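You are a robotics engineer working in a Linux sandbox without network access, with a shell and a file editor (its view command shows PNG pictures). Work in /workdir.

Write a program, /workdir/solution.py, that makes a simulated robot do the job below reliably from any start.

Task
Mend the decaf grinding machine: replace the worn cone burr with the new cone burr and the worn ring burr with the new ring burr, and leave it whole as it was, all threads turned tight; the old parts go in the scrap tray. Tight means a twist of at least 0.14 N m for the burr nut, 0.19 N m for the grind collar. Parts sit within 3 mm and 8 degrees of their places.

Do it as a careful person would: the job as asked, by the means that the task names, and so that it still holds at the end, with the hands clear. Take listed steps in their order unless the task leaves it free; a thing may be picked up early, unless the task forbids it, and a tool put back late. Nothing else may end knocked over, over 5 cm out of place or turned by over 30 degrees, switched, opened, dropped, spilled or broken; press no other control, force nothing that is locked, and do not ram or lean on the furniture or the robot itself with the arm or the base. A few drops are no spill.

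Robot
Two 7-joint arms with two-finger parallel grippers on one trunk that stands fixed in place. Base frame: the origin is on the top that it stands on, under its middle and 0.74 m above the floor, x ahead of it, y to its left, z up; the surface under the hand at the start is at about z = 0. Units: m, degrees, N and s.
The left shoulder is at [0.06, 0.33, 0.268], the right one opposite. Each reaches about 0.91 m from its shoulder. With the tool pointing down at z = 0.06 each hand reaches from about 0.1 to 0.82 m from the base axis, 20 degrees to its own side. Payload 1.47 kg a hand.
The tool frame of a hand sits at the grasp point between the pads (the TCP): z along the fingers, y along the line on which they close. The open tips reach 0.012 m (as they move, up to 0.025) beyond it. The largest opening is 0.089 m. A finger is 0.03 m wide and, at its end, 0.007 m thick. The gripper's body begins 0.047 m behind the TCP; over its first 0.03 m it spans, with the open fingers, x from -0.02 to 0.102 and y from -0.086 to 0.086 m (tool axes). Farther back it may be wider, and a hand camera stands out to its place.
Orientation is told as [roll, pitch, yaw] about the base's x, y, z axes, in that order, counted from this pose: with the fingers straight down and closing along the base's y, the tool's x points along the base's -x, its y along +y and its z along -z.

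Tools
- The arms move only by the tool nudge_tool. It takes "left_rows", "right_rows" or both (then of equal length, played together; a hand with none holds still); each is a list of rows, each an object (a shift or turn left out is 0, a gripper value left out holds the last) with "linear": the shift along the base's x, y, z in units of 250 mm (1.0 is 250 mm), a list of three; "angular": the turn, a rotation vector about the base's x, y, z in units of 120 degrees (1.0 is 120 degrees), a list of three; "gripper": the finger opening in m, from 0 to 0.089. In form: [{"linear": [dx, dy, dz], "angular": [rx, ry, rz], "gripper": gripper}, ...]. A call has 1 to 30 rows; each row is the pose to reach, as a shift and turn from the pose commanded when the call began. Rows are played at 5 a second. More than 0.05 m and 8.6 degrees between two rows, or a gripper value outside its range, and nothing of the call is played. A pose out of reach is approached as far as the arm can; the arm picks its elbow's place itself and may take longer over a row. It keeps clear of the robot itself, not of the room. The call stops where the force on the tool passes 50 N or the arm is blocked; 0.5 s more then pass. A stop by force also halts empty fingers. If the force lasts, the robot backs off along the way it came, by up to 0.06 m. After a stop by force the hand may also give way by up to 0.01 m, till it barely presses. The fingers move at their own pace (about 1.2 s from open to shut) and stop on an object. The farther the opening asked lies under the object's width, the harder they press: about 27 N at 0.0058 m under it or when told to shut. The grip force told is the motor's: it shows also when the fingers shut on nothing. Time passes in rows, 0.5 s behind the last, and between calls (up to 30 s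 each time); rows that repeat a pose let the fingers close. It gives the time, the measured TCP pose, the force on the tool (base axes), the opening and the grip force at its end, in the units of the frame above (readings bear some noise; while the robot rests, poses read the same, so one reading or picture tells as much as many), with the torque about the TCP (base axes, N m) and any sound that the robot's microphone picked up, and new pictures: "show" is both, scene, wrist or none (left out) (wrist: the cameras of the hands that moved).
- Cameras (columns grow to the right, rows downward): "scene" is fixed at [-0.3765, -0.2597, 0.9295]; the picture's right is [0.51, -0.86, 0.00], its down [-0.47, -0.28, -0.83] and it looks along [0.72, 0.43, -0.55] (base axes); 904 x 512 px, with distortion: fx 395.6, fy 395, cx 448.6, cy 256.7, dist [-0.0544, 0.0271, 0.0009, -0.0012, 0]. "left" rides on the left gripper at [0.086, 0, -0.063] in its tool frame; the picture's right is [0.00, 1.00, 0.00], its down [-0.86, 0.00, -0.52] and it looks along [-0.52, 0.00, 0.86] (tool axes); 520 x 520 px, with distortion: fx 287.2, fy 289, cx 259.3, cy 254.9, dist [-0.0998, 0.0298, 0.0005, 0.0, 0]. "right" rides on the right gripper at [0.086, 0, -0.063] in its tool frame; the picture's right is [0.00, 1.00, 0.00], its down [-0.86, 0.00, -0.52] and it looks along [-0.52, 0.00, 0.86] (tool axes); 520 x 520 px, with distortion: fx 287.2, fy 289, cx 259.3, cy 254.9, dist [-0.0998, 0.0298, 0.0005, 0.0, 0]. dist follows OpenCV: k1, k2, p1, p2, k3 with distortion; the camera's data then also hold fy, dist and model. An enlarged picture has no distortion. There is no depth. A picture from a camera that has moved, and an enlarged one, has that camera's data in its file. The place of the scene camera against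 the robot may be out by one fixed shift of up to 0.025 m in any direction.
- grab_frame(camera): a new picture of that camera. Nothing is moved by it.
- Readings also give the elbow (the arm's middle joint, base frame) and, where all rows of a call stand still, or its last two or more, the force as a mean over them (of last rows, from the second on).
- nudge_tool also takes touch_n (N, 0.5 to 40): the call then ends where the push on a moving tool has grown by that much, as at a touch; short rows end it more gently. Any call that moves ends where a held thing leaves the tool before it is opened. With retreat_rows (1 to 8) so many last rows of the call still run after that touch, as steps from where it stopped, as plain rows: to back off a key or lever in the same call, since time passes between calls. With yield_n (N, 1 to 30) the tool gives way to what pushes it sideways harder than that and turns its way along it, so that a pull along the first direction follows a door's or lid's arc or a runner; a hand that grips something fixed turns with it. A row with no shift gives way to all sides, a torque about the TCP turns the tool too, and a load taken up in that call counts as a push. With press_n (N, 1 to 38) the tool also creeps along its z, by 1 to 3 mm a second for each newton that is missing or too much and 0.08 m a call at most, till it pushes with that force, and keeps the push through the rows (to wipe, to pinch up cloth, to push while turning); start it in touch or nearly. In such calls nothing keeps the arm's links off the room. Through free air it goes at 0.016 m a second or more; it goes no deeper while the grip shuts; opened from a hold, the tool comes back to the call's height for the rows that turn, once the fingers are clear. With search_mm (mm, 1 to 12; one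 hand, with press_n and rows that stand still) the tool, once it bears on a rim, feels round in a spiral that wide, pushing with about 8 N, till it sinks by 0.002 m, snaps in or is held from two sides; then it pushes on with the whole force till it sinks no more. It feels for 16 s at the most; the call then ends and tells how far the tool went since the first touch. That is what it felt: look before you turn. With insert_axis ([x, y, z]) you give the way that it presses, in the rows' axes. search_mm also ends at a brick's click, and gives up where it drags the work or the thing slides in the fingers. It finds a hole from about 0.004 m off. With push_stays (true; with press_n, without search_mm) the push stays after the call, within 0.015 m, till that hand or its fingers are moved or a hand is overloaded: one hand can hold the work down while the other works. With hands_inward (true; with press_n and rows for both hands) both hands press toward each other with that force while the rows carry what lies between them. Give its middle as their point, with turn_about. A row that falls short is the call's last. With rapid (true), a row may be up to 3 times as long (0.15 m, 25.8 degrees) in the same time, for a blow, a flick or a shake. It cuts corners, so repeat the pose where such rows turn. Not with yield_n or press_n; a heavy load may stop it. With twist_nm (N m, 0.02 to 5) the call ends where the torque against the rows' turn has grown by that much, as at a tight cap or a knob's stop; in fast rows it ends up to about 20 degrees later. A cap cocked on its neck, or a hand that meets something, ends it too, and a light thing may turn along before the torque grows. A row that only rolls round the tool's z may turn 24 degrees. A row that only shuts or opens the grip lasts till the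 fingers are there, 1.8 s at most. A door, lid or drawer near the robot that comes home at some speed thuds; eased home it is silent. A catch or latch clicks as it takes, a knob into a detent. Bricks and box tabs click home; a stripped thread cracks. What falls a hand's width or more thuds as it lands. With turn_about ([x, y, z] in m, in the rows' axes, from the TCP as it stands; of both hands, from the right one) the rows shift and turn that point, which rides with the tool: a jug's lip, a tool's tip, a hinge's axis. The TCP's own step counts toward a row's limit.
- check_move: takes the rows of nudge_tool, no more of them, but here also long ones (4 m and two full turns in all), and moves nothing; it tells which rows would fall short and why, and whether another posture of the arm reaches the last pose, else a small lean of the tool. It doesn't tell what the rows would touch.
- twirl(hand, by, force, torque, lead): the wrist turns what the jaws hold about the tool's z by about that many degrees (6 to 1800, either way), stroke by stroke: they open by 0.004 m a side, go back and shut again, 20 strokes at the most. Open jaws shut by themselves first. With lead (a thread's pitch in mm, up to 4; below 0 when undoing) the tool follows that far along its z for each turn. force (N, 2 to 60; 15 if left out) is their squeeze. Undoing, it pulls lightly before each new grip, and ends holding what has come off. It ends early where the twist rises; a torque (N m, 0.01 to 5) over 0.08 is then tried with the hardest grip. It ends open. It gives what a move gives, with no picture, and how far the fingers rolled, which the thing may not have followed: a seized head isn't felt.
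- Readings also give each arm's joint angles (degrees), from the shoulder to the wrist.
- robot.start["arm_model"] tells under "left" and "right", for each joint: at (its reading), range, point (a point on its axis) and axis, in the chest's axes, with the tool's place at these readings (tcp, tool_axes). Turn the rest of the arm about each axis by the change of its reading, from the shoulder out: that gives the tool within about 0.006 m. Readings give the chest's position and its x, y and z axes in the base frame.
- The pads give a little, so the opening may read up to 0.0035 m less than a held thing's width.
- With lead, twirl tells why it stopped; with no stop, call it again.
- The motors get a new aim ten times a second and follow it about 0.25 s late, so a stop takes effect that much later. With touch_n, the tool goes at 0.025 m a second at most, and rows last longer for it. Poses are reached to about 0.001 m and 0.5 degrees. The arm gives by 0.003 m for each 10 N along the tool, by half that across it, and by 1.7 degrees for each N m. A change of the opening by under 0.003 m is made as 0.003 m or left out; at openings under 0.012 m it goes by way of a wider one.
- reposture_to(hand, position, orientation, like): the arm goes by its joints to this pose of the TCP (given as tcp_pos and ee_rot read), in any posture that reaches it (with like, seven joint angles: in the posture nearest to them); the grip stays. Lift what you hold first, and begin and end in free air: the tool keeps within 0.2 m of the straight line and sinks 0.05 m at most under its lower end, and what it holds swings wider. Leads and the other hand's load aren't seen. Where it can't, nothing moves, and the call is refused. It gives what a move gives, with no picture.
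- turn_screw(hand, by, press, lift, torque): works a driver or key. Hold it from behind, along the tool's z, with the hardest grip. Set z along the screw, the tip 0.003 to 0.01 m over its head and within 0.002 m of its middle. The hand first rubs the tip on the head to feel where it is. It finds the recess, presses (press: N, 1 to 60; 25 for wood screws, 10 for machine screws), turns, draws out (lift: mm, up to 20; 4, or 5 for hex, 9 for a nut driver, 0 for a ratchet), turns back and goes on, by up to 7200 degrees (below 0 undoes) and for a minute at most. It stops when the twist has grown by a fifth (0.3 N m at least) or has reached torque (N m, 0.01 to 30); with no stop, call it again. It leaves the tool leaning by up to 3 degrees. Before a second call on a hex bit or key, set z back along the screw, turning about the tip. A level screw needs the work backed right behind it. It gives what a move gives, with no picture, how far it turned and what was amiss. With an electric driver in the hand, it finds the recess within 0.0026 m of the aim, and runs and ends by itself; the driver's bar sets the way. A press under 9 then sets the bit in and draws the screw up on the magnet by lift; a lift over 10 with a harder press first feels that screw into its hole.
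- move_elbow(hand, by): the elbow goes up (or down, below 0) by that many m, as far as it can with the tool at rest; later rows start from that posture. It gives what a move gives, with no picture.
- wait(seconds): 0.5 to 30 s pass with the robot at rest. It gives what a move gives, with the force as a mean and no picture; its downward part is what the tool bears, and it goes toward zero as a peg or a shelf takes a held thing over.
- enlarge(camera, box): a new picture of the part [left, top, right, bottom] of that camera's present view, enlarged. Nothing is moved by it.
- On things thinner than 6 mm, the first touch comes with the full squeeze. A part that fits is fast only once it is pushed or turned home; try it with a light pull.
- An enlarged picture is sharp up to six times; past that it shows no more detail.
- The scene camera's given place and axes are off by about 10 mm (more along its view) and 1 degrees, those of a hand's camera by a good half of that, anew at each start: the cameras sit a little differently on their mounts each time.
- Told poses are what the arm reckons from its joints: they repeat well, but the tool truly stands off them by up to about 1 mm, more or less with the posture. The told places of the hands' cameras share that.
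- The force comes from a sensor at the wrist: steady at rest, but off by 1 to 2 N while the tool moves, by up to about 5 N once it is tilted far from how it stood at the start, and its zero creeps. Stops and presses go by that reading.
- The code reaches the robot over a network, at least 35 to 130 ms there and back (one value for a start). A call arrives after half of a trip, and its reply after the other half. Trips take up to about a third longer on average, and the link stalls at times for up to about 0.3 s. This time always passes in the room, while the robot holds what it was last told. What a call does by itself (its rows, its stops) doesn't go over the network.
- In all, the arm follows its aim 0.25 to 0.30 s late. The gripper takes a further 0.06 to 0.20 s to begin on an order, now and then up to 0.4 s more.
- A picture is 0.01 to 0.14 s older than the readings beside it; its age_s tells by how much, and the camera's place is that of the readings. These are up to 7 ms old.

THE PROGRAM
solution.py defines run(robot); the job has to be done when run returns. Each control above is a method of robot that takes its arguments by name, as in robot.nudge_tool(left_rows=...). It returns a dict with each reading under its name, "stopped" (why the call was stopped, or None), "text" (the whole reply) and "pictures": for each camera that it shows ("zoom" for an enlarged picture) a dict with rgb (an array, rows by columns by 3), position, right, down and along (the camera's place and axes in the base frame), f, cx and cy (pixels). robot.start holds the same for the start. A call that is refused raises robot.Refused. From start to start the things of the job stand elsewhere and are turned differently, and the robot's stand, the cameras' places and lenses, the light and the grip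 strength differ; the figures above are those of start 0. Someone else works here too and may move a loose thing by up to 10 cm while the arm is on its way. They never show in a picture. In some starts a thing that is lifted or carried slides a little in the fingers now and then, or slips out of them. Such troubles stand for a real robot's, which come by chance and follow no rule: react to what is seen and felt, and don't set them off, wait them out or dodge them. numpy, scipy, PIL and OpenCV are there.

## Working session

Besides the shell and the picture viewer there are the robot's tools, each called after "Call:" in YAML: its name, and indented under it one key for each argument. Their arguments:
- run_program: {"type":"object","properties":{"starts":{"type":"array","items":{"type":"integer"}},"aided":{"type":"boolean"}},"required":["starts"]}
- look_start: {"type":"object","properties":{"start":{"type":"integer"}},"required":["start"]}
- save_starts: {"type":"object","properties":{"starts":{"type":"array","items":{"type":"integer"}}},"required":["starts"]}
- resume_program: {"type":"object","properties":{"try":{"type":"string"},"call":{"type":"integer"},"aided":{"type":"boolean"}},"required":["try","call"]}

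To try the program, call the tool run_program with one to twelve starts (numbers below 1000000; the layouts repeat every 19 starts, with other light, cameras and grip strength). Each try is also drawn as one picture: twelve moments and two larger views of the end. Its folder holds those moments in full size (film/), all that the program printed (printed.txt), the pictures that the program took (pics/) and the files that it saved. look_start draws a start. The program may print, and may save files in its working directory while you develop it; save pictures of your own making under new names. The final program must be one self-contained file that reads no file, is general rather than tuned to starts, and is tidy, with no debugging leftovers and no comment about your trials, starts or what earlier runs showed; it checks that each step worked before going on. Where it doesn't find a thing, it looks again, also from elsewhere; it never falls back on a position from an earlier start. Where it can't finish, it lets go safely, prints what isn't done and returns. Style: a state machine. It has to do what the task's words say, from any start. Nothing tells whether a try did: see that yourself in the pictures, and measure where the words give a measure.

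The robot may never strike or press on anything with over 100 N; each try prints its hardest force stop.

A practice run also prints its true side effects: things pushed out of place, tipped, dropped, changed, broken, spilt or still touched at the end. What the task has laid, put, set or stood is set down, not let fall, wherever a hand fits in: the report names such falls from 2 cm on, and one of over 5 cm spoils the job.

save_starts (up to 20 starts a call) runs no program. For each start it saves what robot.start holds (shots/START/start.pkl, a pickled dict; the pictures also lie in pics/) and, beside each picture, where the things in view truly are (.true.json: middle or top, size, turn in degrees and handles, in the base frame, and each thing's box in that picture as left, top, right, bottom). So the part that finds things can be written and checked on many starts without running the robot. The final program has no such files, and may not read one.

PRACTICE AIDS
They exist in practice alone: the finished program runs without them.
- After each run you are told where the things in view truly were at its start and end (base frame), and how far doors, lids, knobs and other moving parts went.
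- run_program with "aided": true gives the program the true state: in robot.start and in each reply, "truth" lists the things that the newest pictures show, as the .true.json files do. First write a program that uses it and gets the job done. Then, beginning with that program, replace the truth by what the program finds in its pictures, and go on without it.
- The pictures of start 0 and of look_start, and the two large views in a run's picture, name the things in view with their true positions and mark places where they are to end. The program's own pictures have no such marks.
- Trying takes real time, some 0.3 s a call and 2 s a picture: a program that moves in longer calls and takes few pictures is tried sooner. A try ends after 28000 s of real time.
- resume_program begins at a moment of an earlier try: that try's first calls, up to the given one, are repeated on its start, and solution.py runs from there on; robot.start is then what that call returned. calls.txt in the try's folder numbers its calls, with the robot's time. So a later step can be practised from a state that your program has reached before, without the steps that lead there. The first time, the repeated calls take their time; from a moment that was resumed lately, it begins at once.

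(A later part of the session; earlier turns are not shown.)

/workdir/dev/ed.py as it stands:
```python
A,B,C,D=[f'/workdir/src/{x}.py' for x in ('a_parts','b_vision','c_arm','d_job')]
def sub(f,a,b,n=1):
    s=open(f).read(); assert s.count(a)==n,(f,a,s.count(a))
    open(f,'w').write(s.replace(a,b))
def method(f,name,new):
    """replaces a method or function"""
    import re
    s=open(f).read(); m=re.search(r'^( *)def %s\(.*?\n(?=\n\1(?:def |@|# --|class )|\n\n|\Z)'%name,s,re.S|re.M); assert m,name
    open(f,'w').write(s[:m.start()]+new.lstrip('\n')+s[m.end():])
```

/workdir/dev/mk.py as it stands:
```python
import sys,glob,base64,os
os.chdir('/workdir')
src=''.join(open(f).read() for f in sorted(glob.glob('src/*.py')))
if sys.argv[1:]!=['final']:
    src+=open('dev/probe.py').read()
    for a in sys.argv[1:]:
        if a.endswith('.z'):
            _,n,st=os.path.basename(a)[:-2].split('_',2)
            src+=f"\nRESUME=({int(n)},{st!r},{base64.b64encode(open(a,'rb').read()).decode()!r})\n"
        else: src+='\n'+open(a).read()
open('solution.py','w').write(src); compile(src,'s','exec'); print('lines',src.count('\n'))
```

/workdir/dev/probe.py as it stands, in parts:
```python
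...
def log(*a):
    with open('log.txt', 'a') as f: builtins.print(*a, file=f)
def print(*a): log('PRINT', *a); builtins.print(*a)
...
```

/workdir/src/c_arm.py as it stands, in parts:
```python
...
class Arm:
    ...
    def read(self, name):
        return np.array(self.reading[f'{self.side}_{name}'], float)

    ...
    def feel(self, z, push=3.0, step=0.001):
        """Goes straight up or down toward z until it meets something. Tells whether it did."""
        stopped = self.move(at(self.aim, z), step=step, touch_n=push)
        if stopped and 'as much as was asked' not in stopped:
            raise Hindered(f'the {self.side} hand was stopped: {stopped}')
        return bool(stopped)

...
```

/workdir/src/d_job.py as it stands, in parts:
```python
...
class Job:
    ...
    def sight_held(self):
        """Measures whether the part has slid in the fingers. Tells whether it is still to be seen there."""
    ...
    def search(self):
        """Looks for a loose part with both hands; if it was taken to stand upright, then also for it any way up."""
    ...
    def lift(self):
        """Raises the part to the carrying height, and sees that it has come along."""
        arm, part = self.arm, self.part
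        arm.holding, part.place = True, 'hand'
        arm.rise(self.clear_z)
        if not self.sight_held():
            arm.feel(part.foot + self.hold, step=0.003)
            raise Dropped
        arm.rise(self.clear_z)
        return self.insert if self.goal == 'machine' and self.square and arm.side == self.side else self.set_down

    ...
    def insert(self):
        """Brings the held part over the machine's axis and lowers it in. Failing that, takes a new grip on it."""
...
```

```bash
cd /workdir && for s in 18 33; do echo "#### $s"; grep -n -m1 -A22 '^== grasp hopper' runs/034_start$s/log.txt | cut -c1-230; grep -n -m1 -B8 -A6 '^!!' runs/034_start$s/log.txt | cut -c1-230; done
```

```text
#### 18
122:== grasp hopper (after call 62, 77s)
123-  #63 check_move r 
124-  #64 81s mv r  p=211.9,-0.2,309.1 r=0.4,0.0,178.5 F=-0.2,0.0,-0.2 Tz=0.01 g=88.9 J=-16,-53,54,122,40,95,28 
125-  #65 enlarge r 
126-   * find_rim 291.1,-6.2 z=231 r=30.22 q=1.00 s=0.78
127-   * sight_machine None axis=291.1,-6.2 
128-  #66 82s mv r  p=291.6,-6.5,309.8 r=0.1,-0.2,178.6 F=-0.2,-0.3,-0.4 Tz=0.01 g=83.9 J=-28,-43,59,117,36,89,24 
129-  #67 83s mv r  p=291.8,-6.5,280.4 r=0.1,0.0,178.5 F=-0.3,0.0,0.2 Tz=0.01 g=83.9 J=-27,-44,61,122,37,85,23 
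130-  #68 87s mv r {'touch_n': 4} p=291.2,-6.4,205.5 r=0.1,0.0,178.5 F=-0.4,0.1,-0.3 Tz=0.01 g=83.9 J=-28,-44,69,131,43,74,21 
131-  #69 89s mv r  p=291.1,-6.4,205.7 r=0.1,0.0,178.5 F=-0.2,0.0,0.3 Tz=0.01 g=59.8 J=-28,-44,69,131,43,74,21 
132-  #70 enlarge r 
133-   * find_rim 285.9,-5.9 z=231 r=30.34 q=0.83 s=0.63
134-   * seen_in_hand hopper 36.7 true x,y=-0.1,0.6 hold=38.7 tilt=0 believed off=0.0 hold=38.7
135-== loosen hopper (after call 70, 89s)
136-  #71 93s mv r {'touch_n': 6} p=291.1,-6.6,220.9 r=0.1,0.0,178.5 F=-0.4,0.0,-0.8 Tz=0.01 g=59.8 J=-27,-44,67,129,41,76,22 
137-== lift hopper (after call 71, 93s)
138-  #72 94s mv r  p=291.5,-6.6,250.0 r=0.1,0.0,178.5 F=-0.3,-0.3,-1.1 Tz=0.0 g=59.0 J=-27,-45,64,126,40,81,22 
139-  #73 enlarge r 
140-   * find_rim 287.6,-6.2 z=236 r=30.01 q=0.84 s=0.81
141-   * seen_in_hand hopper 74.6 true x,y=-0.5,0.4 hold=77.0 tilt=0 believed off=0.0 hold=38.7
142-  #74 97s mv r  p=291.4,-7.0,277.1 r=0.1,0.0,178.5 F=-0.4,-0.2,-0.5 Tz=0.01 g=59.0 J=-27,-44,61,122,38,84,23 
143-== set_down hopper (after call 74, 97s)
144-  #75 check_move r 
140-   * find_rim 287.6,-6.2 z=236 r=30.01 q=0.84 s=0.81
141-   * seen_in_hand hopper 74.6 true x,y=-0.5,0.4 hold=77.0 tilt=0 believed off=0.0 hold=38.7
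142-  #74 97s mv r  p=291.4,-7.0,277.1 r=0.1,0.0,178.5 F=-0.4,-0.2,-0.5 Tz=0.01 g=59.0 J=-27,-44,61,122,38,84,23 
143-== set_down hopper (after call 74, 97s)
144-  #75 check_move r 
145-   * choose_place ('264.0,172.0 yaw -90.0 room 59', {0})
146-  #76 check_move r 
147-  #77 100s mv r  p=272.4,92.3,277.1 r=-0.1,-0.2,-111.4 F=-0.2,-0.4,0.1 Tz=0.0 g=5.8 J=-31,-23,83,109,24,76,-24 stopped in row 11 (right hand): the held thing left the tool heard: thud
148:!! Dropped 
149-== recover hopper (after call 77, 100s)
150-PRINT The hopper has slipped out of the fingers.
151-  #78 102s mv r  p=272.2,92.5,277.0 r=-0.1,-0.2,-111.4 F=0.0,-0.2,-0.1 Tz=0.0 g=84.2 J=-31,-23,83,109,24,76,-24 
152-  #79 103s mv r  p=271.8,92.5,309.9 r=-0.1,-0.1,-111.4 F=-0.2,-0.1,-0.2 Tz=0.01 g=84.2 J=-30,-22,81,104,22,81,-23 
153-  #80 104s mv r  p=290.7,-6.6,309.9 r=0.0,0.0,-111.3 F=-0.6,0.3,-0.1 Tz=0.01 g=84.2 J=-14,-32,54,119,25,82,-37 
154-  #81 105s mv r  p=290.8,-6.5,310.8 r=0.0,-0.2,-111.4 F=-0.4,0.3,-0.2 Tz=0.01 g=84.2 J=-14,-31,54,118,25,82,-37 
#### 33
120:== grasp hopper (after call 60, 78s)
121-  #61 check_move r 
122-  #62 82s mv r  p=138.6,26.1,309.6 r=0.1,-0.1,176.5 F=-0.5,-0.2,0.0 Tz=0.0 g=88.8 J=-19,-70,52,120,52,109,31 
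123-  #63 enlarge r 
124-   * find_rim 213.4,22.3 z=231 r=29.90 q=1.00 s=0.73
125-   * sight_machine None axis=213.4,22.3 
126-  #64 83s mv r  p=214.0,22.0,309.9 r=0.0,-0.2,176.6 F=-0.8,-0.4,0.0 Tz=-0.01 g=84.0 J=-29,-63,56,117,50,104,24 
127-  #65 84s mv r  p=213.8,22.1,280.8 r=-0.1,-0.1,176.6 F=-0.4,-0.1,0.5 Tz=0.0 g=84.0 J=-28,-65,58,122,52,101,23 
128-  #66 89s mv r {'touch_n': 4} p=213.8,22.1,205.9 r=0.0,-0.1,176.5 F=-0.2,-0.3,-0.1 Tz=0.0 g=84.0 J=-26,-70,66,130,59,94,21 
129-  #67 90s mv r  p=213.7,21.8,205.8 r=0.0,-0.1,176.5 F=-0.5,-0.1,-0.1 Tz=0.0 g=60.0 J=-26,-70,66,130,59,94,21 
130-  #68 enlarge r 
131-   * find_rim 213.0,22.4 z=231 r=30.11 q=0.69 s=0.64
132-   * seen_in_hand hopper 38.8 true x,y=0.3,-0.2 hold=38.8 tilt=0 believed off=-0.3 hold=38.8
133-== loosen hopper (after call 68, 90s)
134-  #69 94s mv r {'touch_n': 6} p=213.7,21.9,220.7 r=-0.1,-0.1,176.5 F=-0.7,0.0,-0.6 Tz=0.0 g=60.0 J=-26,-69,64,129,58,96,22 
135-== lift hopper (after call 69, 94s)
136-  #70 96s mv r  p=213.0,22.0,249.7 r=0.0,-0.1,176.5 F=-0.9,-0.4,-0.7 Tz=-0.01 g=60.0 J=-27,-67,61,126,54,98,23 
137-  #71 enlarge r 
138-   * find_rim 213.4,22.6 z=267 r=29.89 q=0.58 s=0.65
139-   * seen_in_hand hopper 46.9 true x,y=0.0,0.0 hold=47.7 tilt=0 believed off=-0.3 hold=38.8
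140-== set_down hopper (after call 71, 96s)
141-  #72 check_move r 
142-   * choose_place ('252.0,-152.0 yaw -270.0 room 48', {0})
137-  #71 enlarge r 
138-   * find_rim 213.4,22.6 z=267 r=29.89 q=0.58 s=0.65
139-   * seen_in_hand hopper 46.9 true x,y=0.0,0.0 hold=47.7 tilt=0 believed off=-0.3 hold=38.8
140-== set_down hopper (after call 71, 96s)
141-  #72 check_move r 
142-   * choose_place ('252.0,-152.0 yaw -270.0 room 48', {0})
143-  #73 check_move r 
144-  #74 100s mv r  p=247.1,-117.0,249.8 r=0.0,0.0,96.8 F=-1.0,-0.3,-0.2 Tz=0.0 g=8.4 J=-35,-80,48,141,50,106,78 stopped in row 12 (right hand): the held thing left the tool heard: thud, thud
145:!! Dropped 
146-== recover hopper (after call 74, 100s)
147-PRINT The hopper has slipped out of the fingers.
148-  #75 102s mv r  p=247.2,-116.9,249.5 r=0.1,-0.1,96.8 F=-0.6,-0.4,-0.1 Tz=0.0 g=83.5 J=-35,-80,48,141,50,106,78 
149-== search hopper (after call 75, 102s)
150-  #76 check_move r 
151-  #77 103s mv r  p=246.8,-116.8,310.3 r=0.0,-0.1,96.8 F=-0.7,-0.4,-0.1 Tz=0.0 g=83.5 J=-38,-74,42,132,44,110,78 
```

View /workdir/runs/034_start33/film.png

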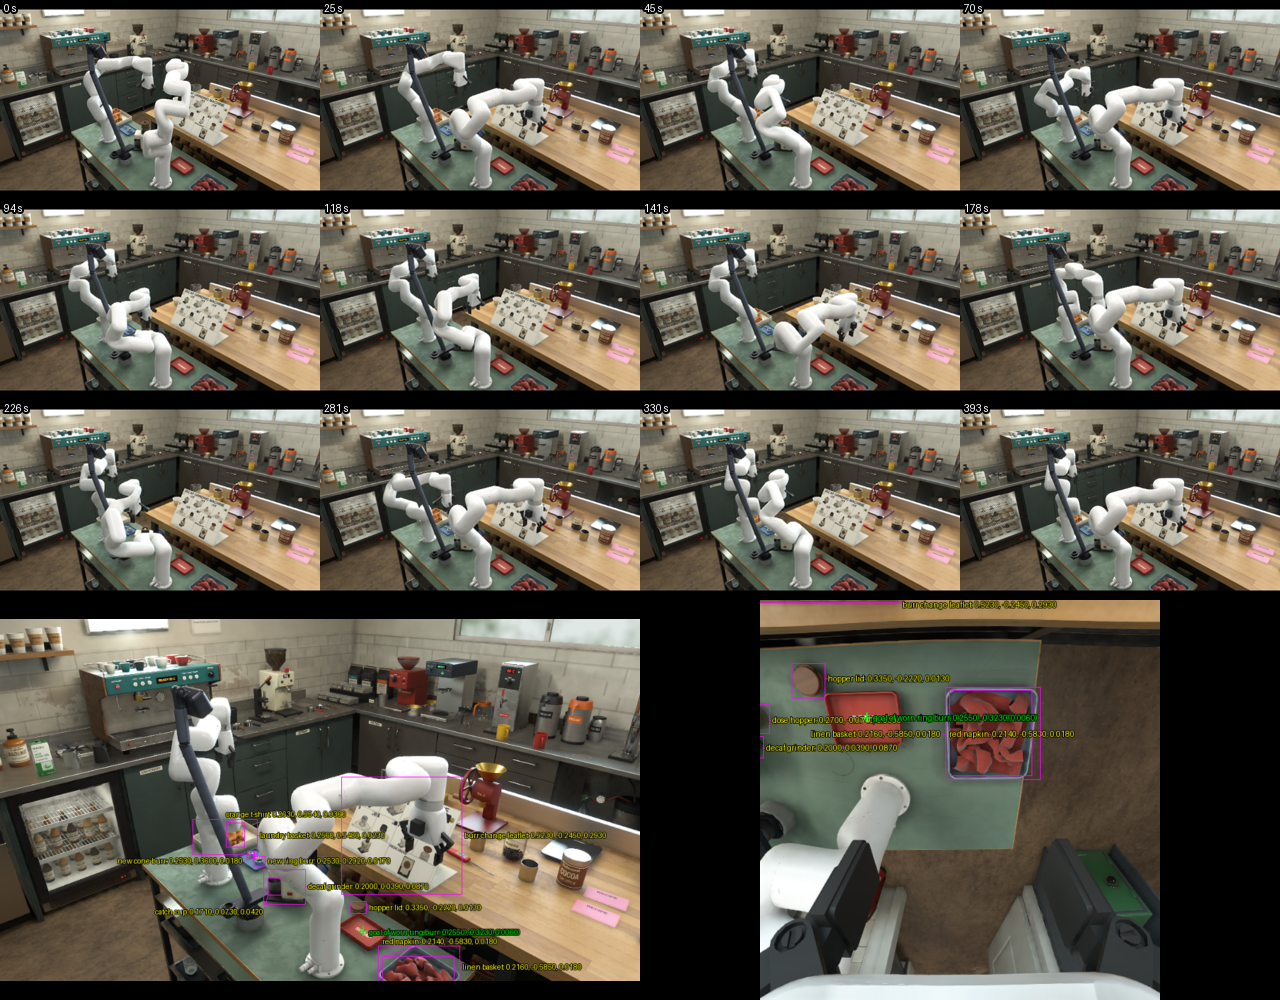

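```bash
cd /workdir && cat > dev/slips.py <<'E'
import glob,re
for d in sorted(glob.glob('/workdir/runs/*')):
    try: L=open(d+'/log.txt').read().split('\n')
    except Exception: continue
    if not any(l.startswith('== survey') for l in L[:3]): continue
    ev=[]; cur=''; lifts=0
    for i,l in enumerate(L):
        if l.startswith('=='):
            cur=re.sub(r' ?\(after.*','',l[3:])
            lifts+= cur.startswith('lift')
        if l.startswith('INJECT'): ev.append('INJ')
        m=re.search(r'seen_in_hand (.*?) (\S+) true .* hold=(\S+) tilt=(\S+) believed off=\S+ hold=(\S+)',l)
        if m and abs(float(m[3])-float(m[5]))>2.5: ev.append(f'slide({cur} L{lifts} {float(m[3])-float(m[5]):.0f} tilt {m[4]})')
        if l.startswith('!! Dropped') and not any(x.startswith('INJECT') for x in L[i-3:i]): ev.append(f'DROP({cur} L{lifts})')
    print(d.split('/')[-1],lifts,' '.join(ev)[:260])
E
python3 dev/slips.py
```

```text
021_start13 0 
021_start3 0 
021_start7 0 
022_start13 1 DROP(set_down hopper L1)
022_start3 10 
022_start7 2 
024_start12 0 
024_start13 2 
024_start3 3 
026_start12 4 slide(set_down grind collar L2 3 tilt 0) slide(set_down worn ring burr L3 -3 tilt 0) DROP(set_down burr nut L4)
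026_start13 11 slide(set_down burr nut L4 4 tilt 0) DROP(lift new ring burr L8)
026_start14 10 
026_start15 10 slide(lift grind collar L2 3 tilt 2) slide(set_down grind collar L2 4 tilt 2)
026_start16 10 
026_start17 10 
026_start18 11 slide(set_down grind collar L2 12 tilt 1) slide(insert burr nut L7 3 tilt 1) slide(set_down burr nut L7 6 tilt 0) slide(insert burr nut L8 3 tilt 1) slide(insert burr nut L8 4 tilt 2) slide(set_down burr nut L8 3 tilt 4) slide(insert burr nut L9 7 tilt 0)
026_start19 10 
026_start20 1 
026_start21 3 
026_start23 11 DROP(lift new cone burr L6)
026_start24 10 
029_start0 5 
029_start3 3 slide(lift worn ring burr L3 75 tilt 0)
029_start4 2 
029_start5 2 
029_start6 2 
029_start7 5 
029_start8 4 DROP(lift grind collar L2) slide(loosen grind collar L2 9 tilt 0) slide(lift grind collar L3 14 tilt 5)
029_start9 2 
030_start18 8 DROP(lift burr nut L7) DROP(set_down burr nut L8)
030_start20 10 
030_start21 10 
031_start25 9 slide(lift hopper L1 13 tilt 1) slide(set_down grind collar L2 13 tilt 1) INJ DROP(lift worn cone burr L7) DROP(lift worn cone burr L8)
031_start26 2 INJ slide(grasp grind collar L2 760 tilt 180) slide(grasp grind collar L2 760 tilt 180) slide(grasp grind collar L2 760 tilt 180) slide(grasp grind collar L2 760 tilt 180) slide(grasp grind collar L2 760 tilt 180) slide(grasp grind collar L2 760 tilt 180) slid
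031_start27 3 INJ slide(grasp worn ring burr L3 144 tilt 90) slide(grasp worn ring burr L3 144 tilt 90) slide(grasp worn ring burr L3 144 tilt 90) slide(grasp worn ring burr L3 144 tilt 90) slide(grasp worn ring burr L3 144 tilt 90) slide(grasp worn ring burr L3 144 tilt 90
031_start28 13 INJ
031_start29 6 INJ
031_start30 8 INJ INJ DROP(set_down burr nut L6) DROP(lift burr nut L7)
031_start31 4 INJ INJ slide(grasp worn ring burr L4 150 tilt 90) slide(grasp worn ring burr L4 150 tilt 90) slide(grasp worn ring burr L4 150 tilt 90) slide(grasp worn ring burr L4 150 tilt 90) slide(grasp worn ring burr L4 150 tilt 90) slide(grasp worn ring burr L4 150 til
031_start32 18 INJ INJ
034_start18 1 slide(lift hopper L1 38 tilt 0) DROP(set_down hopper L1)
034_start33 1 slide(lift hopper L1 9 tilt 0) DROP(set_down hopper L1)
034_start34 10 
034_start35 10 
```

```bash
cd /workdir && cat dev/mont.py dev/pick.py | head -40; ls runs/034_start33/pics | head -80 | tr '\n' ' '; tail -1 runs/034_start33/log.txt | cut -c1-1500; echo; tail -1 runs/034_start18/log.txt | cut -c1-1500
```

```text
import sys,cv2,glob,numpy as np
# mont.py run size cols pattern...
run=glob.glob(f'runs/{sys.argv[1]}*')[0]; size=int(sys.argv[2]); cols=int(sys.argv[3])
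fs=[]
for p in sys.argv[4:]: fs+=sorted(glob.glob(f'{run}/pics/{p}*.png') or glob.glob(f'{run}/{p}*.png'))
ims=[]
for f in fs:
    im=cv2.imread(f); h,w=im.shape[:2]; k=size/max(h,w)
    im=cv2.resize(im,None,fx=k,fy=k,interpolation=cv2.INTER_AREA); c=np.zeros((size,size,3),np.uint8); c[:im.shape[0],:im.shape[1]]=im[:size,:size]
    cv2.putText(c,f.split('/')[-1][:-4],(3,14),0,0.5,(0,255,255),1); ims.append(c)
while len(ims)%cols: ims.append(ims[0]*0)
cv2.imwrite('tmp/a.png',np.vstack([np.hstack(ims[i:i+cols]) for i in range(0,len(ims),cols)]))
# pick.py run tag size cols : zooms that precede log lines with the tag
import sys,glob,cv2,numpy as np,re
def zooms(run):
    fs=sorted(glob.glob(run+'/pics/*zoom.png')); out=[]; k=-1; st=''
    for l in open(run+'/log.txt'):
        if l.startswith('=='): st=l[3:].split('(')[0].strip()
        if re.match(r'  #\d+ enlarge',l): k+=1
        m=re.match(r'   \* (sight_\w+|seen_in_hand)',l)
        if m and 0<=k<len(fs): out.append((m.group(1),st,fs[k],l.strip()))
    return out
def sheet(items,size,cols,name='tmp/a.png'):
    ims=[]
    for im,t in items:
        im=cv2.resize(cv2.imread(im) if isinstance(im,str) else im,(size,size),interpolation=cv2.INTER_AREA); cv2.putText(im,t,(3,12),0,0.42,(0,255,255),1); ims.append(im)
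    while len(ims)%cols: ims.append(ims[0]*0)
    cv2.imwrite('/workdir/'+name,np.vstack([np.hstack(ims[i:i+cols]) for i in range(0,len(ims),cols)]))
if __name__=='__main__':
    items=[]
    for run in sorted(glob.glob(f'/workdir/runs/{sys.argv[1]}*')):
        items+=[(f,f.split('/')[-1][:3]+' '+st) for tag,st,f,l in zooms(run) if re.search(sys.argv[2],tag+' '+st)]
    sheet(items,int(sys.argv[3]),int(sys.argv[4]))
000_left.json 000_left.png 000_right.json 000_right.png 000_scene.json 000_scene.png 003_left.json 003_left.png 006_right.json 006_right.png 008_left.json 008_left.png 011_zoom.json 011_zoom.png 013_zoom.json 013_zoom.png 015_zoom.json 015_zoom.png 018_zoom.json 018_zoom.png 020_zoom.json 020_zoom.png 022_zoom.json 022_zoom.png 025_zoom.json 025_zoom.png 027_zoom.json 027_zoom.png 028_left.json 028_left.png 032_right.json 032_right.png 034_zoom.json 034_zoom.png 037_zoom.json 037_zoom.png 039_zoom.json 039_zoom.png 041_zoom.json 041_zoom.png 044_zoom.json 044_zoom.png 046_zoom.json 046_zoom.png 048_zoom.json 048_zoom.png 051_zoom.json 051_zoom.png 052_right.json 052_right.png 059_left.json 059_left.png 060_zoom.json 060_zoom.png 063_zoom.json 063_zoom.png 066_left.json 066_left.png 067_zoom.json 067_zoom.png 070_zoom.json 070_zoom.png 075_zoom.json 075_zoom.png 082_zoom.json 082_zoom.png 086_zoom.json 086_zoom.png 095_right.json 095_right.png 096_zoom.json 096_zoom.png 100_zoom.json 100_zoom.png 103_right.json 103_right.png 104_zoom.json 104_zoom.png 108_zoom.json 108_zoom.png TRUTH {'new cone burr': {'name': 'new cone burr', 'centre': [0.253, 0.36, 0.018], 'size': [0.031, 0.031, 0.024], 'yaw': -90.0, 'tilt': 0, 'foot_top_z': [0.006, 0.03]}, 'new ring burr': {'name': 'new ring burr', 'centre': [0.253, 0.292, 0.017], 'size': [0.048, 0.048, 0.022], 'yaw': -90.0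, 'tilt': 0, 'foot_top_z': [0.006, 0.028]}, 'dose hopper': {'name': 'dose hopper', 'centre': [0.27, -0.074, 0.03], 'size': [0.06, 0.06, 0.06], 'yaw': 136.0, 'tilt': 0, 'foot_top_z': [0.0, 0.06]}, 'hopper lid': {'name': 'hopper lid', 'centre': [0.335, -0.222, 0.013], 'size': [0.06, 0.06, 0.026], 'yaw': -78.0, 'tilt': 180, 'foot_top_z': [0.0, 0.026]}, 'grind collar': {'name': 'grind collar', 'centre': [0.214, 0.022, 0.161], 'size': [0.063, 0.063, 0.036], 'yaw': -140.0, 'tilt': 0, 'foot_top_z': [0.143, 0.179]}, 'burr scrap tray': {'name': 'burr scrap tray', 'top': [0.255, -0.323, 0.006], 'size': [0.144, 0.104], 'yaw': -91.0}, 'burr change leaflet': {'name': 'burr change leaflet', 'centre': [0.523, -0.245, 0.293], 'size': [0.42, 0.193, 0.265], 'yaw': -92.0, 'tilt': 0, 'foot_top_z': [0.16, 0.425]}, 'burr nut': {'name': 'burr nut', 'centre': [0.214, 0.022, 0.172], 'size': [0.021, 0.021, 0.015], 'yaw': -140.0, 'tilt': 0, 'foot_top_z': [0.164, 0.179]}, 'worn cone burr': {'name': 'worn cone burr', 'centre': [0.214, 0.022, 0.152], 'size': [0.031, 0.031, 0.024], 'yaw': -140.0, 'tilt': 0, 'foot_top_z': [0.14, 0.164]}, 'worn ring burr': {'name': 'worn ring burr', 'centre': [0.214, 0.022, 0.151], 'size': [0.

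TRUTH {'new cone burr': {'name': 'new cone burr', 'centre': [0.305, 0.439, 0.018], 'size': [0.031, 0.031, 0.024], 'yaw': -93.0, 'tilt': 0, 'foot_top_z': [0.006, 0.03]}, 'new ring burr': {'name': 'new ring burr', 'centre': [0.301, 0.371, 0.017], 'size': [0.048, 0.048, 0.022], 'yaw': -93.0, 'tilt': 0, 'foot_top_z': [0.006, 0.028]}, 'dose hopper': {'name': 'dose hopper', 'centre': [0.267, 0.106, 0.03], 'size': [0.06, 0.06, 0.06], 'yaw': 44.0, 'tilt': 180, 'foot_top_z': [0.0, 0.06]}, 'hopper lid': {'name': 'hopper lid', 'centre': [0.28, 0.276, 0.016], 'size': [0.06, 0.06, 0.026], 'yaw': 45.0, 'tilt': 176, 'foot_top_z': [0.0, 0.033]}, 'grind collar': {'name': 'grind collar', 'centre': [0.291, -0.007, 0.161], 'size': [0.063, 0.063, 0.036], 'yaw': -107.0, 'tilt': 0, 'foot_top_z': [0.143, 0.179]}, 'burr scrap tray': {'name': 'burr scrap tray', 'top': [0.301, -0.215, 0.006], 'size': [0.144, 0.104], 'yaw': -95.0}, 'burr change leaflet': {'name': 'burr change leaflet', 'centre': [0.581, -0.017, 0.293], 'size': [0.42, 0.193, 0.265], 'yaw': -96.0, 'tilt': 0, 'foot_top_z': [0.16, 0.425]}}
```

```bash
cd /workdir && python3 dev/mont.py 034_start33 330 4 063 067 075 082 086 095_r 096 100 && cp tmp/a.png tmp/b.png && ls runs/034_start18/pics/*png | sed -n 32,46p | xargs -n1 basename | tr '\n' ' ' && python3 dev/mont.py 034_start18 330 4 072 08 09 10
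```

```text
072_zoom.png 077_zoom.png 084_zoom.png 088_zoom.png 106_right.png 107_zoom.png 111_right.png 112_zoom.png 115_zoom.png 119_right.png 120_zoom.png 123_zoom.png 127_right.png 128_zoom.png 131_right.png 
```

View /workdir/tmp/b.png

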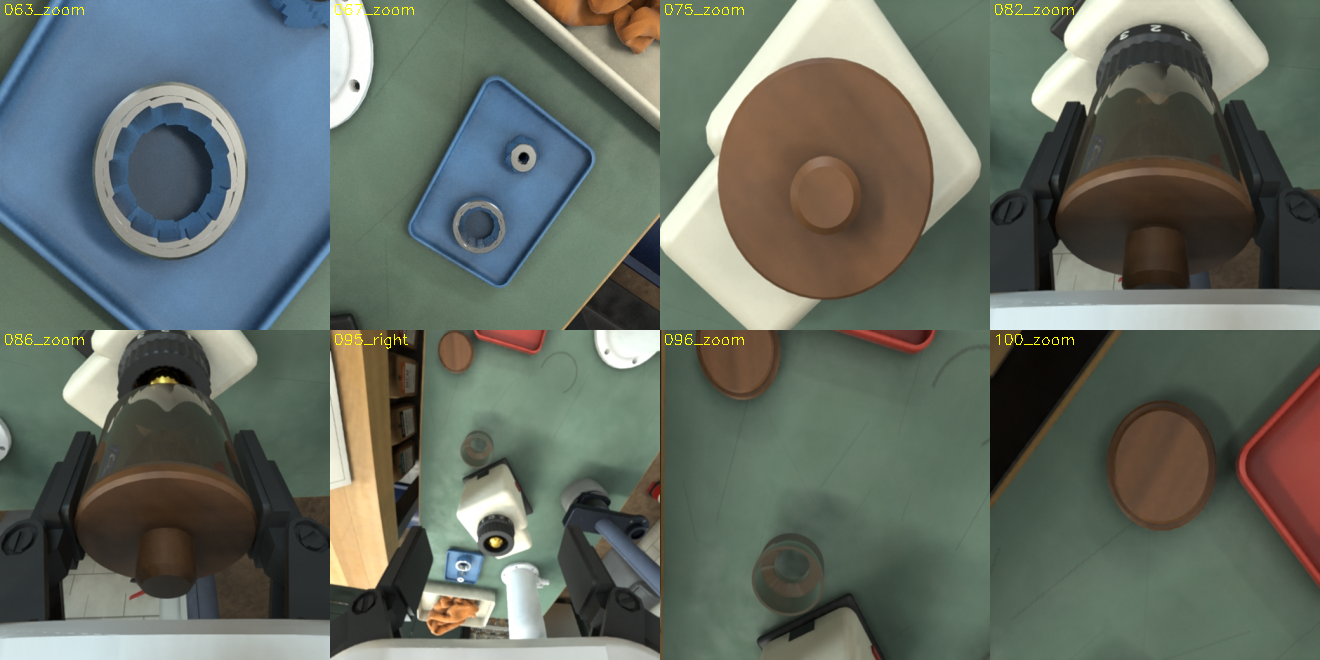

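View /workdir/tmp/a.png

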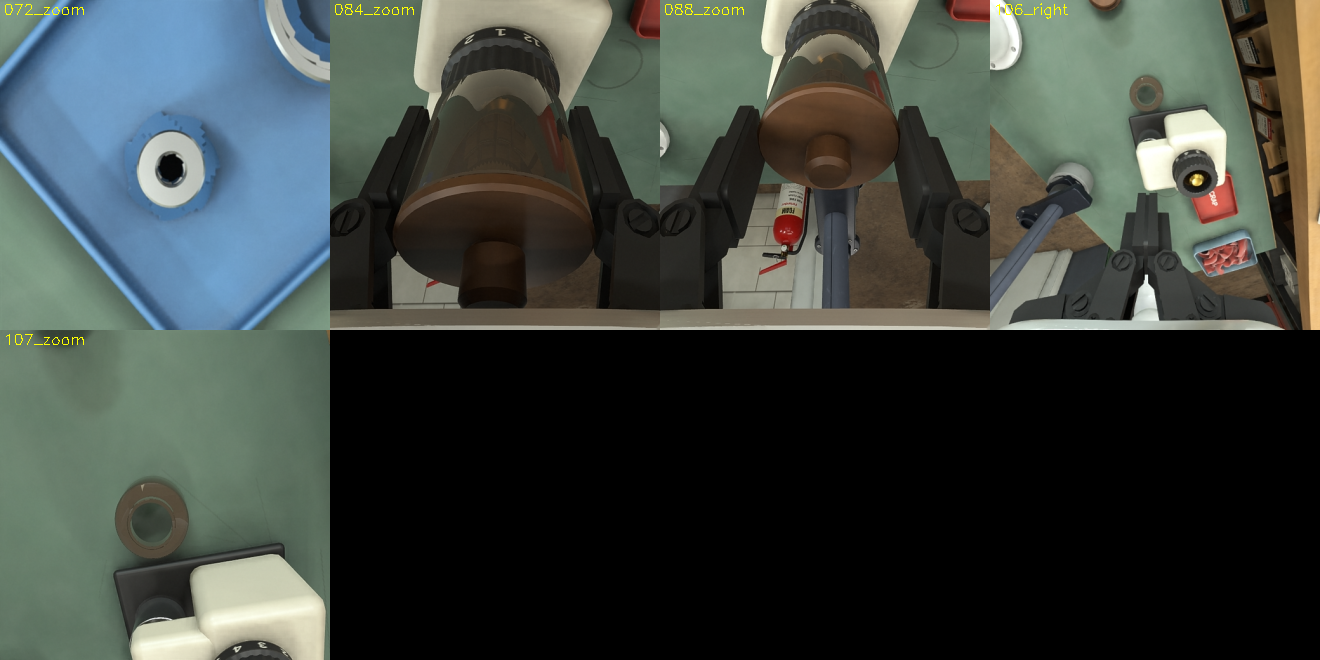

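```bash
cd /workdir && python3 - <<'E'
import sys; sys.path.insert(0,'dev')
from ed import *
sub(D,"""        if not self.sight_held():
            arm.feel(part.foot + self.hold, step=0.003)
            raise Dropped
""","""        if not self.sight_held() or self.square and self.hold > part.hold + 0.02:
            arm.feel(part.foot + self.hold, step=0.003)
            raise Dropped
""")
E
python3 dev/mk.py dev/x_drop.py
```

```text
lines 1557
```

Call:
run_program:
  starts: [36,37,39,40,41,42]
  aided: true

```text
start 36: the program ran to its end; ended at 800 s after 497 calls; force stops 0; side effects: none; picture: runs/035_start36/film.png
truly, at the start (base frame, m): decaf grinder middle [0.239, 0.073, 0.087], turned -68.0 degrees; new cone burr middle [0.305, 0.378, 0.018], turned -90.0 degrees; new ring burr middle [0.304, 0.31, 0.017], turned -90.0 degrees; dose hopper middle [0.26, 0.081, 0.197], turned -68.0 degrees; hopper lid middle [0.26, 0.081, 0.233], turned -68.0 degrees; catch cup middle [0.198, 0.056, 0.042], turned -68.0 degrees; grind collar middle [0.26, 0.081, 0.161], turned -68.0 degrees; burr scrap tray top [0.303, -0.264, 0.006], turned -112.0 degrees; burr change leaflet middle [0.569, -0.184, 0.293], turned -87.0 degrees
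truly, at the end (base frame, m): decaf grinder middle [0.24, 0.072, 0.087], turned -69.0 degrees; new cone burr middle [0.261, 0.08, 0.152], turned -100.0 degrees; new ring burr middle [0.261, 0.08, 0.151], turned -95.0 degrees; dose hopper middle [0.261, 0.079, 0.197], turned -99.0 degrees; hopper lid middle [0.261, 0.079, 0.233], turned -99.0 degrees; catch cup middle [0.199, 0.056, 0.042], turned -69.0 degrees; burr nut middle [0.26, 0.08, 0.172], turned 8.0 degrees; grind collar middle [0.26, 0.08, 0.161], turned -17.0 degrees; worn cone burr middle [0.294, -0.3, 0.018], turned -68.0 degrees; worn ring burr middle [0.307, -0.243, 0.017], turned 61.0 degrees; burr scrap tray top [0.303, -0.264, 0.006], turned -112.0 degrees; orange t-shirt middle [0.313, 0.604, 0.036], its own corners (two of the hem, then the upper outer ends) [[0.258, 0.522, 0.006], [0.25, 0.688, 0.013], [0.287, 0.655, 0.015], [0.309, 0.573, 0.005]], the middle of its top edge [0.322, 0.664, 0.009], 19% lying open; red napkin middle [0.264, -0.533, 0.018], its own corners [[0.197, -0.45, 0.005], [0.176, -0.61, 0.005], [0.356, -0.594, 0.005], [0.324, -0.449, 0.005]], 33% lying open; linen basket middle [0.266, -0.535, 0.018], turned -90.0 degrees; laundry basket middle [0.306, 0.598, 0.023], turned -90.0 degrees
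The worn ring burr has slipped out of the fingers.
The worn cone burr has slipped out of the fingers.
The grinder has its new burrs and is whole again.

start 37: the program ran to its end; ended at 827 s after 522 calls; force stops 1, the hardest at 50 N; side effects: none; picture: runs/035_start37/film.png
truly, at the start (base frame, m): decaf grinder middle [0.27, 0.0, 0.087], turned -107.0 degrees; new cone burr middle [0.305, 0.439, 0.018], turned -93.0 degrees; new ring burr middle [0.301, 0.371, 0.017], turned -93.0 degrees; dose hopper middle [0.291, -0.007, 0.197], turned -107.0 degrees; hopper lid middle [0.291, -0.007, 0.233], turned -107.0 degrees; catch cup middle [0.228, 0.012, 0.042], turned -107.0 degrees; grind collar middle [0.291, -0.007, 0.161], turned -107.0 degrees; burr scrap tray top [0.301, -0.215, 0.006], turned -95.0 degrees; burr change leaflet middle [0.581, -0.017, 0.293], turned -96.0 degrees; scrap tray middle [0.301, -0.215, 0.013], turned -95.0 degrees
truly, at the end (base frame, m): decaf grinder middle [0.27, -0.001, 0.087], turned -107.0 degrees; new cone burr middle [0.291, -0.007, 0.152], turned -108.0 degrees; new ring burr middle [0.291, -0.007, 0.151], turned -89.0 degrees; dose hopper middle [0.29, -0.007, 0.197], turned -11.0 degrees; hopper lid middle [0.29, -0.007, 0.233], turned -11.0 degrees; catch cup middle [0.228, 0.012, 0.042], turned -107.0 degrees; burr nut middle [0.291, -0.007, 0.172], turned -16.0 degrees; grind collar middle [0.291, -0.007, 0.161], turned -68.0 degrees; worn cone burr middle [0.292, -0.184, 0.018], turned -101.0 degrees; worn ring burr middle [0.296, -0.244, 0.029], turned 135.0 degrees; burr scrap tray top [0.3, -0.221, 0.006], turned -93.0 degrees; red napkin middle [0.264, -0.483, 0.018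], its own corners [[0.197, -0.4, 0.005], [0.176, -0.56, 0.005], [0.356, -0.544, 0.005], [0.324, -0.399, 0.005]], 33% lying open; orange t-shirt middle [0.313, 0.654, 0.036], its own corners (two of the hem, then the upper outer ends) [[0.258, 0.572, 0.006], [0.25, 0.738, 0.013], [0.287, 0.705, 0.015], [0.309, 0.623, 0.005]], the middle of its top edge [0.322, 0.714, 0.009], 19% lying open; linen basket middle [0.266, -0.485, 0.018], turned -90.0 degrees; laundry basket middle [0.306, 0.648, 0.023], turned -90.0 degrees; spares tray middle [0.302, 0.401, 0.008], turned -93.0 degrees
The worn ring burr has slipped out of the fingers.
Hindered: the right hand was stopped: stopped in row 8 (right hand): the force on the tool passed its limit at 50 N (the readings are from after the stop); the commanded pose is now the measured one
The new cone burr has slipped out of the fingers.
The burr nut has slipped out of the fingers.
The grinder has its new burrs and is whole again.

start 39: the program ran to its end; ended at 1159 s after 728 calls; force stops 0; side effects: none; picture: runs/035_start39/film.png
truly, at the start (base frame, m): decaf grinder middle [0.219, 0.2, 0.087], turned -103.0 degrees; new cone burr middle [0.301, 0.508, 0.018], turned -90.0 degrees; new ring burr middle [0.301, 0.44, 0.017], turned -90.0 degrees; dose hopper middle [0.24, 0.195, 0.197], turned -103.0 degrees; hopper lid middle [0.24, 0.195, 0.233], turned -103.0 degrees; catch cup middle [0.176, 0.209, 0.042], turned -103.0 degrees; grind collar middle [0.24, 0.195, 0.161], turned -103.0 degrees; burr scrap tray top [0.301, -0.2, 0.006], turned -84.0 degrees; burr change leaflet middle [0.571, -0.097, 0.293], turned -87.0 degrees; orange t-shirt middle [0.313, 0.704, 0.036], its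 own corners (two of the hem, then the upper outer ends) [[0.258, 0.622, 0.006], [0.25, 0.788, 0.013], [0.287, 0.755, 0.015], [0.309, 0.673, 0.005]], the middle of its top edge [0.322, 0.764, 0.009], 19% lying open
truly, at the end (base frame, m): decaf grinder middle [0.219, 0.2, 0.087], turned -103.0 degrees; new cone burr middle [0.24, 0.195, 0.152], turned -107.0 degrees; new ring burr middle [0.24, 0.195, 0.151], turned -115.0 degrees; dose hopper middle [0.24, 0.194, 0.197], turned -51.0 degrees; hopper lid middle [0.24, 0.195, 0.233], turned -51.0 degrees; burr nut middle [0.24, 0.195, 0.172], turned -79.0 degrees; grind collar middle [0.24, 0.195, 0.161], turned 146.0 degrees; worn cone burr middle [0.312, -0.235, 0.018], turned -27.0 degrees; worn ring burr middle [0.297, -0.18, 0.017], turned -101.0 degrees; burr scrap tray top [0.301, -0.2, 0.006], turned -84.0 degrees; red napkin middle [0.264, -0.433, 0.018], its own corners [[0.197, -0.35, 0.005], [0.176, -0.51, 0.005], [0.356, -0.494, 0.005], [0.324, -0.349, 0.005]], 33% lying open; linen basket middle [0.266, -0.435, 0.018], turned -90.0 degrees; spares tray middle [0.301, 0.47, 0.008], turned -90.0 degrees; orange t-shirt middle [0.313, 0.704, 0.036], its own corners (two of the hem, then the upper outer ends) [[0.258, 0.622, 0.006], [0.25, 0.788, 0.013], [0.287, 0.755, 0.015], [0.309, 0.673, 0.005]], the middle of its top edge [0.322, 0.764, 0.009], 19% lying open; laundry basket middle [0.306, 0.698, 0.023], turned -90.0 degrees
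The grind collar has slipped out of the fingers.
The burr nut has slipped out of the fingers.
The new ring burr has slipped out of the fingers.
The grind collar has slipped out of the fingers.
The grinder has its new burrs and is whole again.

start 40: the program ran to its end; ended at 805 s after 490 calls; force stops 0; side effects: none; picture: runs/035_start40/film.png
truly, at the start (base frame, m): decaf grinder middle [0.199, 0.12, 0.087], turned -51.0 degrees; new cone burr middle [0.251, 0.408, 0.018], turned -90.0 degrees; new ring burr middle [0.251, 0.34, 0.017], turned -90.0 degrees; dose hopper middle [0.216, 0.134, 0.197], turned -51.0 degrees; hopper lid middle [0.216, 0.134, 0.233], turned -51.0 degrees; catch cup middle [0.165, 0.093, 0.042], turned -51.0 degrees; grind collar middle [0.216, 0.134, 0.161], turned -51.0 degrees; burr scrap tray top [0.251, -0.31, 0.006], turned -90.0 degrees; burr change leaflet middle [0.54, -0.184, 0.293], turned -91.0 degrees; cupping bowl middle [0.73, 0.01, 0.191], turned -90.0 degrees; cupping bowl middle [0.73, 0.115, 0.191], turned -90.0 degrees; spares tray middle [0.251, 0.37, 0.008], turned -90.0 degrees
truly, at the end (base frame, m): decaf grinder middle [0.2, 0.121, 0.087], turned -51.0 degrees; new cone burr middle [0.217, 0.135, 0.152], turned -107.0 degrees; new ring burr middle [0.217, 0.135, 0.151], turned -102.0 degrees; dose hopper middle [0.217, 0.134, 0.197], turned 46.0 degrees; hopper lid middle [0.217, 0.134, 0.233], turned 46.0 degrees; catch cup middle [0.166, 0.094, 0.042], turned -51.0 degrees; burr nut middle [0.217, 0.135, 0.172], turned -144.0 degrees; grind collar middle [0.217, 0.135, 0.161], turned -88.0 degrees; worn cone burr middle [0.259, -0.342, 0.018], turned 81.0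 degrees; worn ring burr middle [0.25, -0.281, 0.017], turned -116.0 degrees; burr scrap tray top [0.251, -0.31, 0.006], turned -90.0 degrees; orange t-shirt middle [0.263, 0.604, 0.036], its own corners (two of the hem, then the upper outer ends) [[0.208, 0.522, 0.006], [0.199, 0.688, 0.013], [0.236, 0.655, 0.015], [0.259, 0.573, 0.005]], the middle of its top edge [0.272, 0.664, 0.009], 19% lying open; red napkin middle [0.214, -0.533, 0.018], its own corners [[0.147, -0.449, 0.005], [0.126, -0.61, 0.005], [0.306, -0.593, 0.005], [0.274, -0.449, 0.005]], 33% lying open; linen basket middle [0.216, -0.535, 0.018], turned -90.0 degrees; laundry basket middle [0.256, 0.598, 0.023], turned -90.0 degrees; spares tray middle [0.251, 0.37, 0.008], turned -90.0 degrees
The worn cone burr has slipped out of the fingers.
The burr nut has slipped out of the fingers.
The grinder has its new burrs and is whole again.

start 41: the program ran to its end; ended at 765 s after 663 calls; force stops 0; side effects: burr nut on the floor; picture: runs/035_start41/film.png
truly, at the start (base frame, m): decaf grinder middle [0.212, 0.159, 0.087], turned -96.0 degrees; new cone burr middle [0.301, 0.408, 0.018], turned -90.0 degrees; new ring burr middle [0.301, 0.34, 0.017], turned -90.0 degrees; dose hopper middle [0.234, 0.156, 0.197], turned -96.0 degrees; hopper lid middle [0.234, 0.156, 0.233], turned -96.0 degrees; catch cup middle [0.168, 0.163, 0.042], turned -96.0 degrees; grind collar middle [0.234, 0.156, 0.161], turned -96.0 degrees; burr scrap tray top [0.304, -0.335, 0.006], turned -95.0 degrees; burr change leaflet middle [0.564, -0.177, 0.293], turned -95.0 degrees; cupping bowl middle [0.78, 0.01, 0.191], turned -90.0 degrees; orange t-shirt middle [0.313, 0.604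, 0.036], its own corners (two of the hem, then the upper outer ends) [[0.258, 0.522, 0.006], [0.25, 0.688, 0.013], [0.287, 0.655, 0.015], [0.309, 0.573, 0.005]], the middle of its top edge [0.322, 0.664, 0.009], 19% lying open
truly, at the end (base frame, m): decaf grinder middle [0.212, 0.159, 0.087], turned -96.0 degrees; new cone burr middle [0.301, 0.408, 0.018], turned -90.0 degrees; new ring burr middle [0.301, 0.34, 0.017], turned -90.0 degrees; dose hopper middle [0.216, -0.044, 0.03], turned 175.0 degrees; hopper lid middle [0.216, -0.044, 0.066], turned 175.0 degrees; catch cup middle [0.168, 0.163, 0.042], turned -96.0 degrees; grind collar middle [0.252, -0.165, 0.018], turned 118.0 degrees; worn cone burr middle [0.234, 0.156, 0.152], turned -96.0 degrees; worn ring burr middle [0.309, -0.315, 0.017], turned 104.0 degrees; burr scrap tray top [0.304, -0.335, 0.006], turned -95.0 degrees; orange t-shirt middle [0.313, 0.604, 0.036], its own corners (two of the hem, then the upper outer ends) [[0.258, 0.522, 0.006], [0.25, 0.688, 0.013], [0.287, 0.655, 0.015], [0.309, 0.573, 0.005]], the middle of its top edge [0.322, 0.664, 0.009], 19% lying open; red napkin middle [0.264, -0.533, 0.018], its own corners [[0.197, -0.45, 0.005], [0.176, -0.61, 0.005], [0.356, -0.594, 0.005], [0.324, -0.449, 0.005]], 33% lying open; linen basket middle [0.266, -0.535, 0.018], turned -90.0 degrees; laundry basket middle [0.306, 0.598, 0.023], turned -90.0 degrees; spares tray middle [0.301, 0.37, 0.008], turned -90.0 degrees
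The worn ring burr has slipped out of the fingers.
The burr nut has slipped out of the fingers.
Stopped: the burr nut was not found.
Not done: take the burr nut off
Not done: put the worn cone burr in the scrap tray
Not done: fit the new cone burr
Not done: fit the burr nut
Not done: fit the new ring burr
Not done: fit the grind collar
Not done: fit the hopper

start 42: the program ran to its end; ended at 954 s after 570 calls; force stops 0; side effects: none; picture: runs/035_start42/film.png
truly, at the start (base frame, m): decaf grinder middle [0.219, 0.095, 0.087], turned -126.0 degrees; new cone burr middle [0.301, 0.458, 0.018], turned -90.0 degrees; new ring burr middle [0.301, 0.39, 0.017], turned -90.0 degrees; dose hopper middle [0.236, 0.082, 0.197], turned -126.0 degrees; hopper lid middle [0.236, 0.082, 0.233], turned -126.0 degrees; catch cup middle [0.183, 0.121, 0.042], turned -126.0 degrees; grind collar middle [0.236, 0.082, 0.161], turned -126.0 degrees; burr scrap tray top [0.301, -0.242, 0.006], turned -104.0 degrees; burr change leaflet middle [0.58, -0.051, 0.293], turned -88.0 degrees
truly, at the end (base frame, m): decaf grinder middle [0.219, 0.095, 0.087], turned -126.0 degrees; new cone burr middle [0.236, 0.082, 0.152], turned -89.0 degrees; new ring burr middle [0.236, 0.082, 0.151], turned -88.0 degrees; dose hopper middle [0.236, 0.082, 0.197], turned 47.0 degrees; hopper lid middle [0.236, 0.082, 0.233], turned 47.0 degrees; catch cup middle [0.183, 0.121, 0.042], turned -126.0 degrees; burr nut middle [0.236, 0.082, 0.172], turned 130.0 degrees; grind collar middle [0.236, 0.082, 0.161], turned -70.0 degrees; worn cone burr middle [0.281, -0.275, 0.018], turned -39.0 degrees; worn ring burr middle [0.305, -0.22, 0.017], turned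 164.0 degrees; burr scrap tray top [0.301, -0.242, 0.006], turned -104.0 degrees; red napkin middle [0.264, -0.483, 0.018], its own corners [[0.197, -0.4, 0.005], [0.176, -0.56, 0.005], [0.356, -0.544, 0.005], [0.324, -0.399, 0.005]], 33% lying open; orange t-shirt middle [0.313, 0.654, 0.036], its own corners (two of the hem, then the upper outer ends) [[0.258, 0.572, 0.006], [0.25, 0.738, 0.013], [0.287, 0.705, 0.015], [0.309, 0.623, 0.005]], the middle of its top edge [0.322, 0.714, 0.009], 19% lying open; linen basket middle [0.266, -0.485, 0.018], turned -90.0 degrees; spares tray middle [0.301, 0.42, 0.008], turned -90.0 degrees; laundry basket middle [0.306, 0.648, 0.023], turned -90.0 degrees
The worn ring burr has slipped out of the fingers.
The worn cone burr has slipped out of the fingers.
The grinder has its new burrs and is whole again.
```

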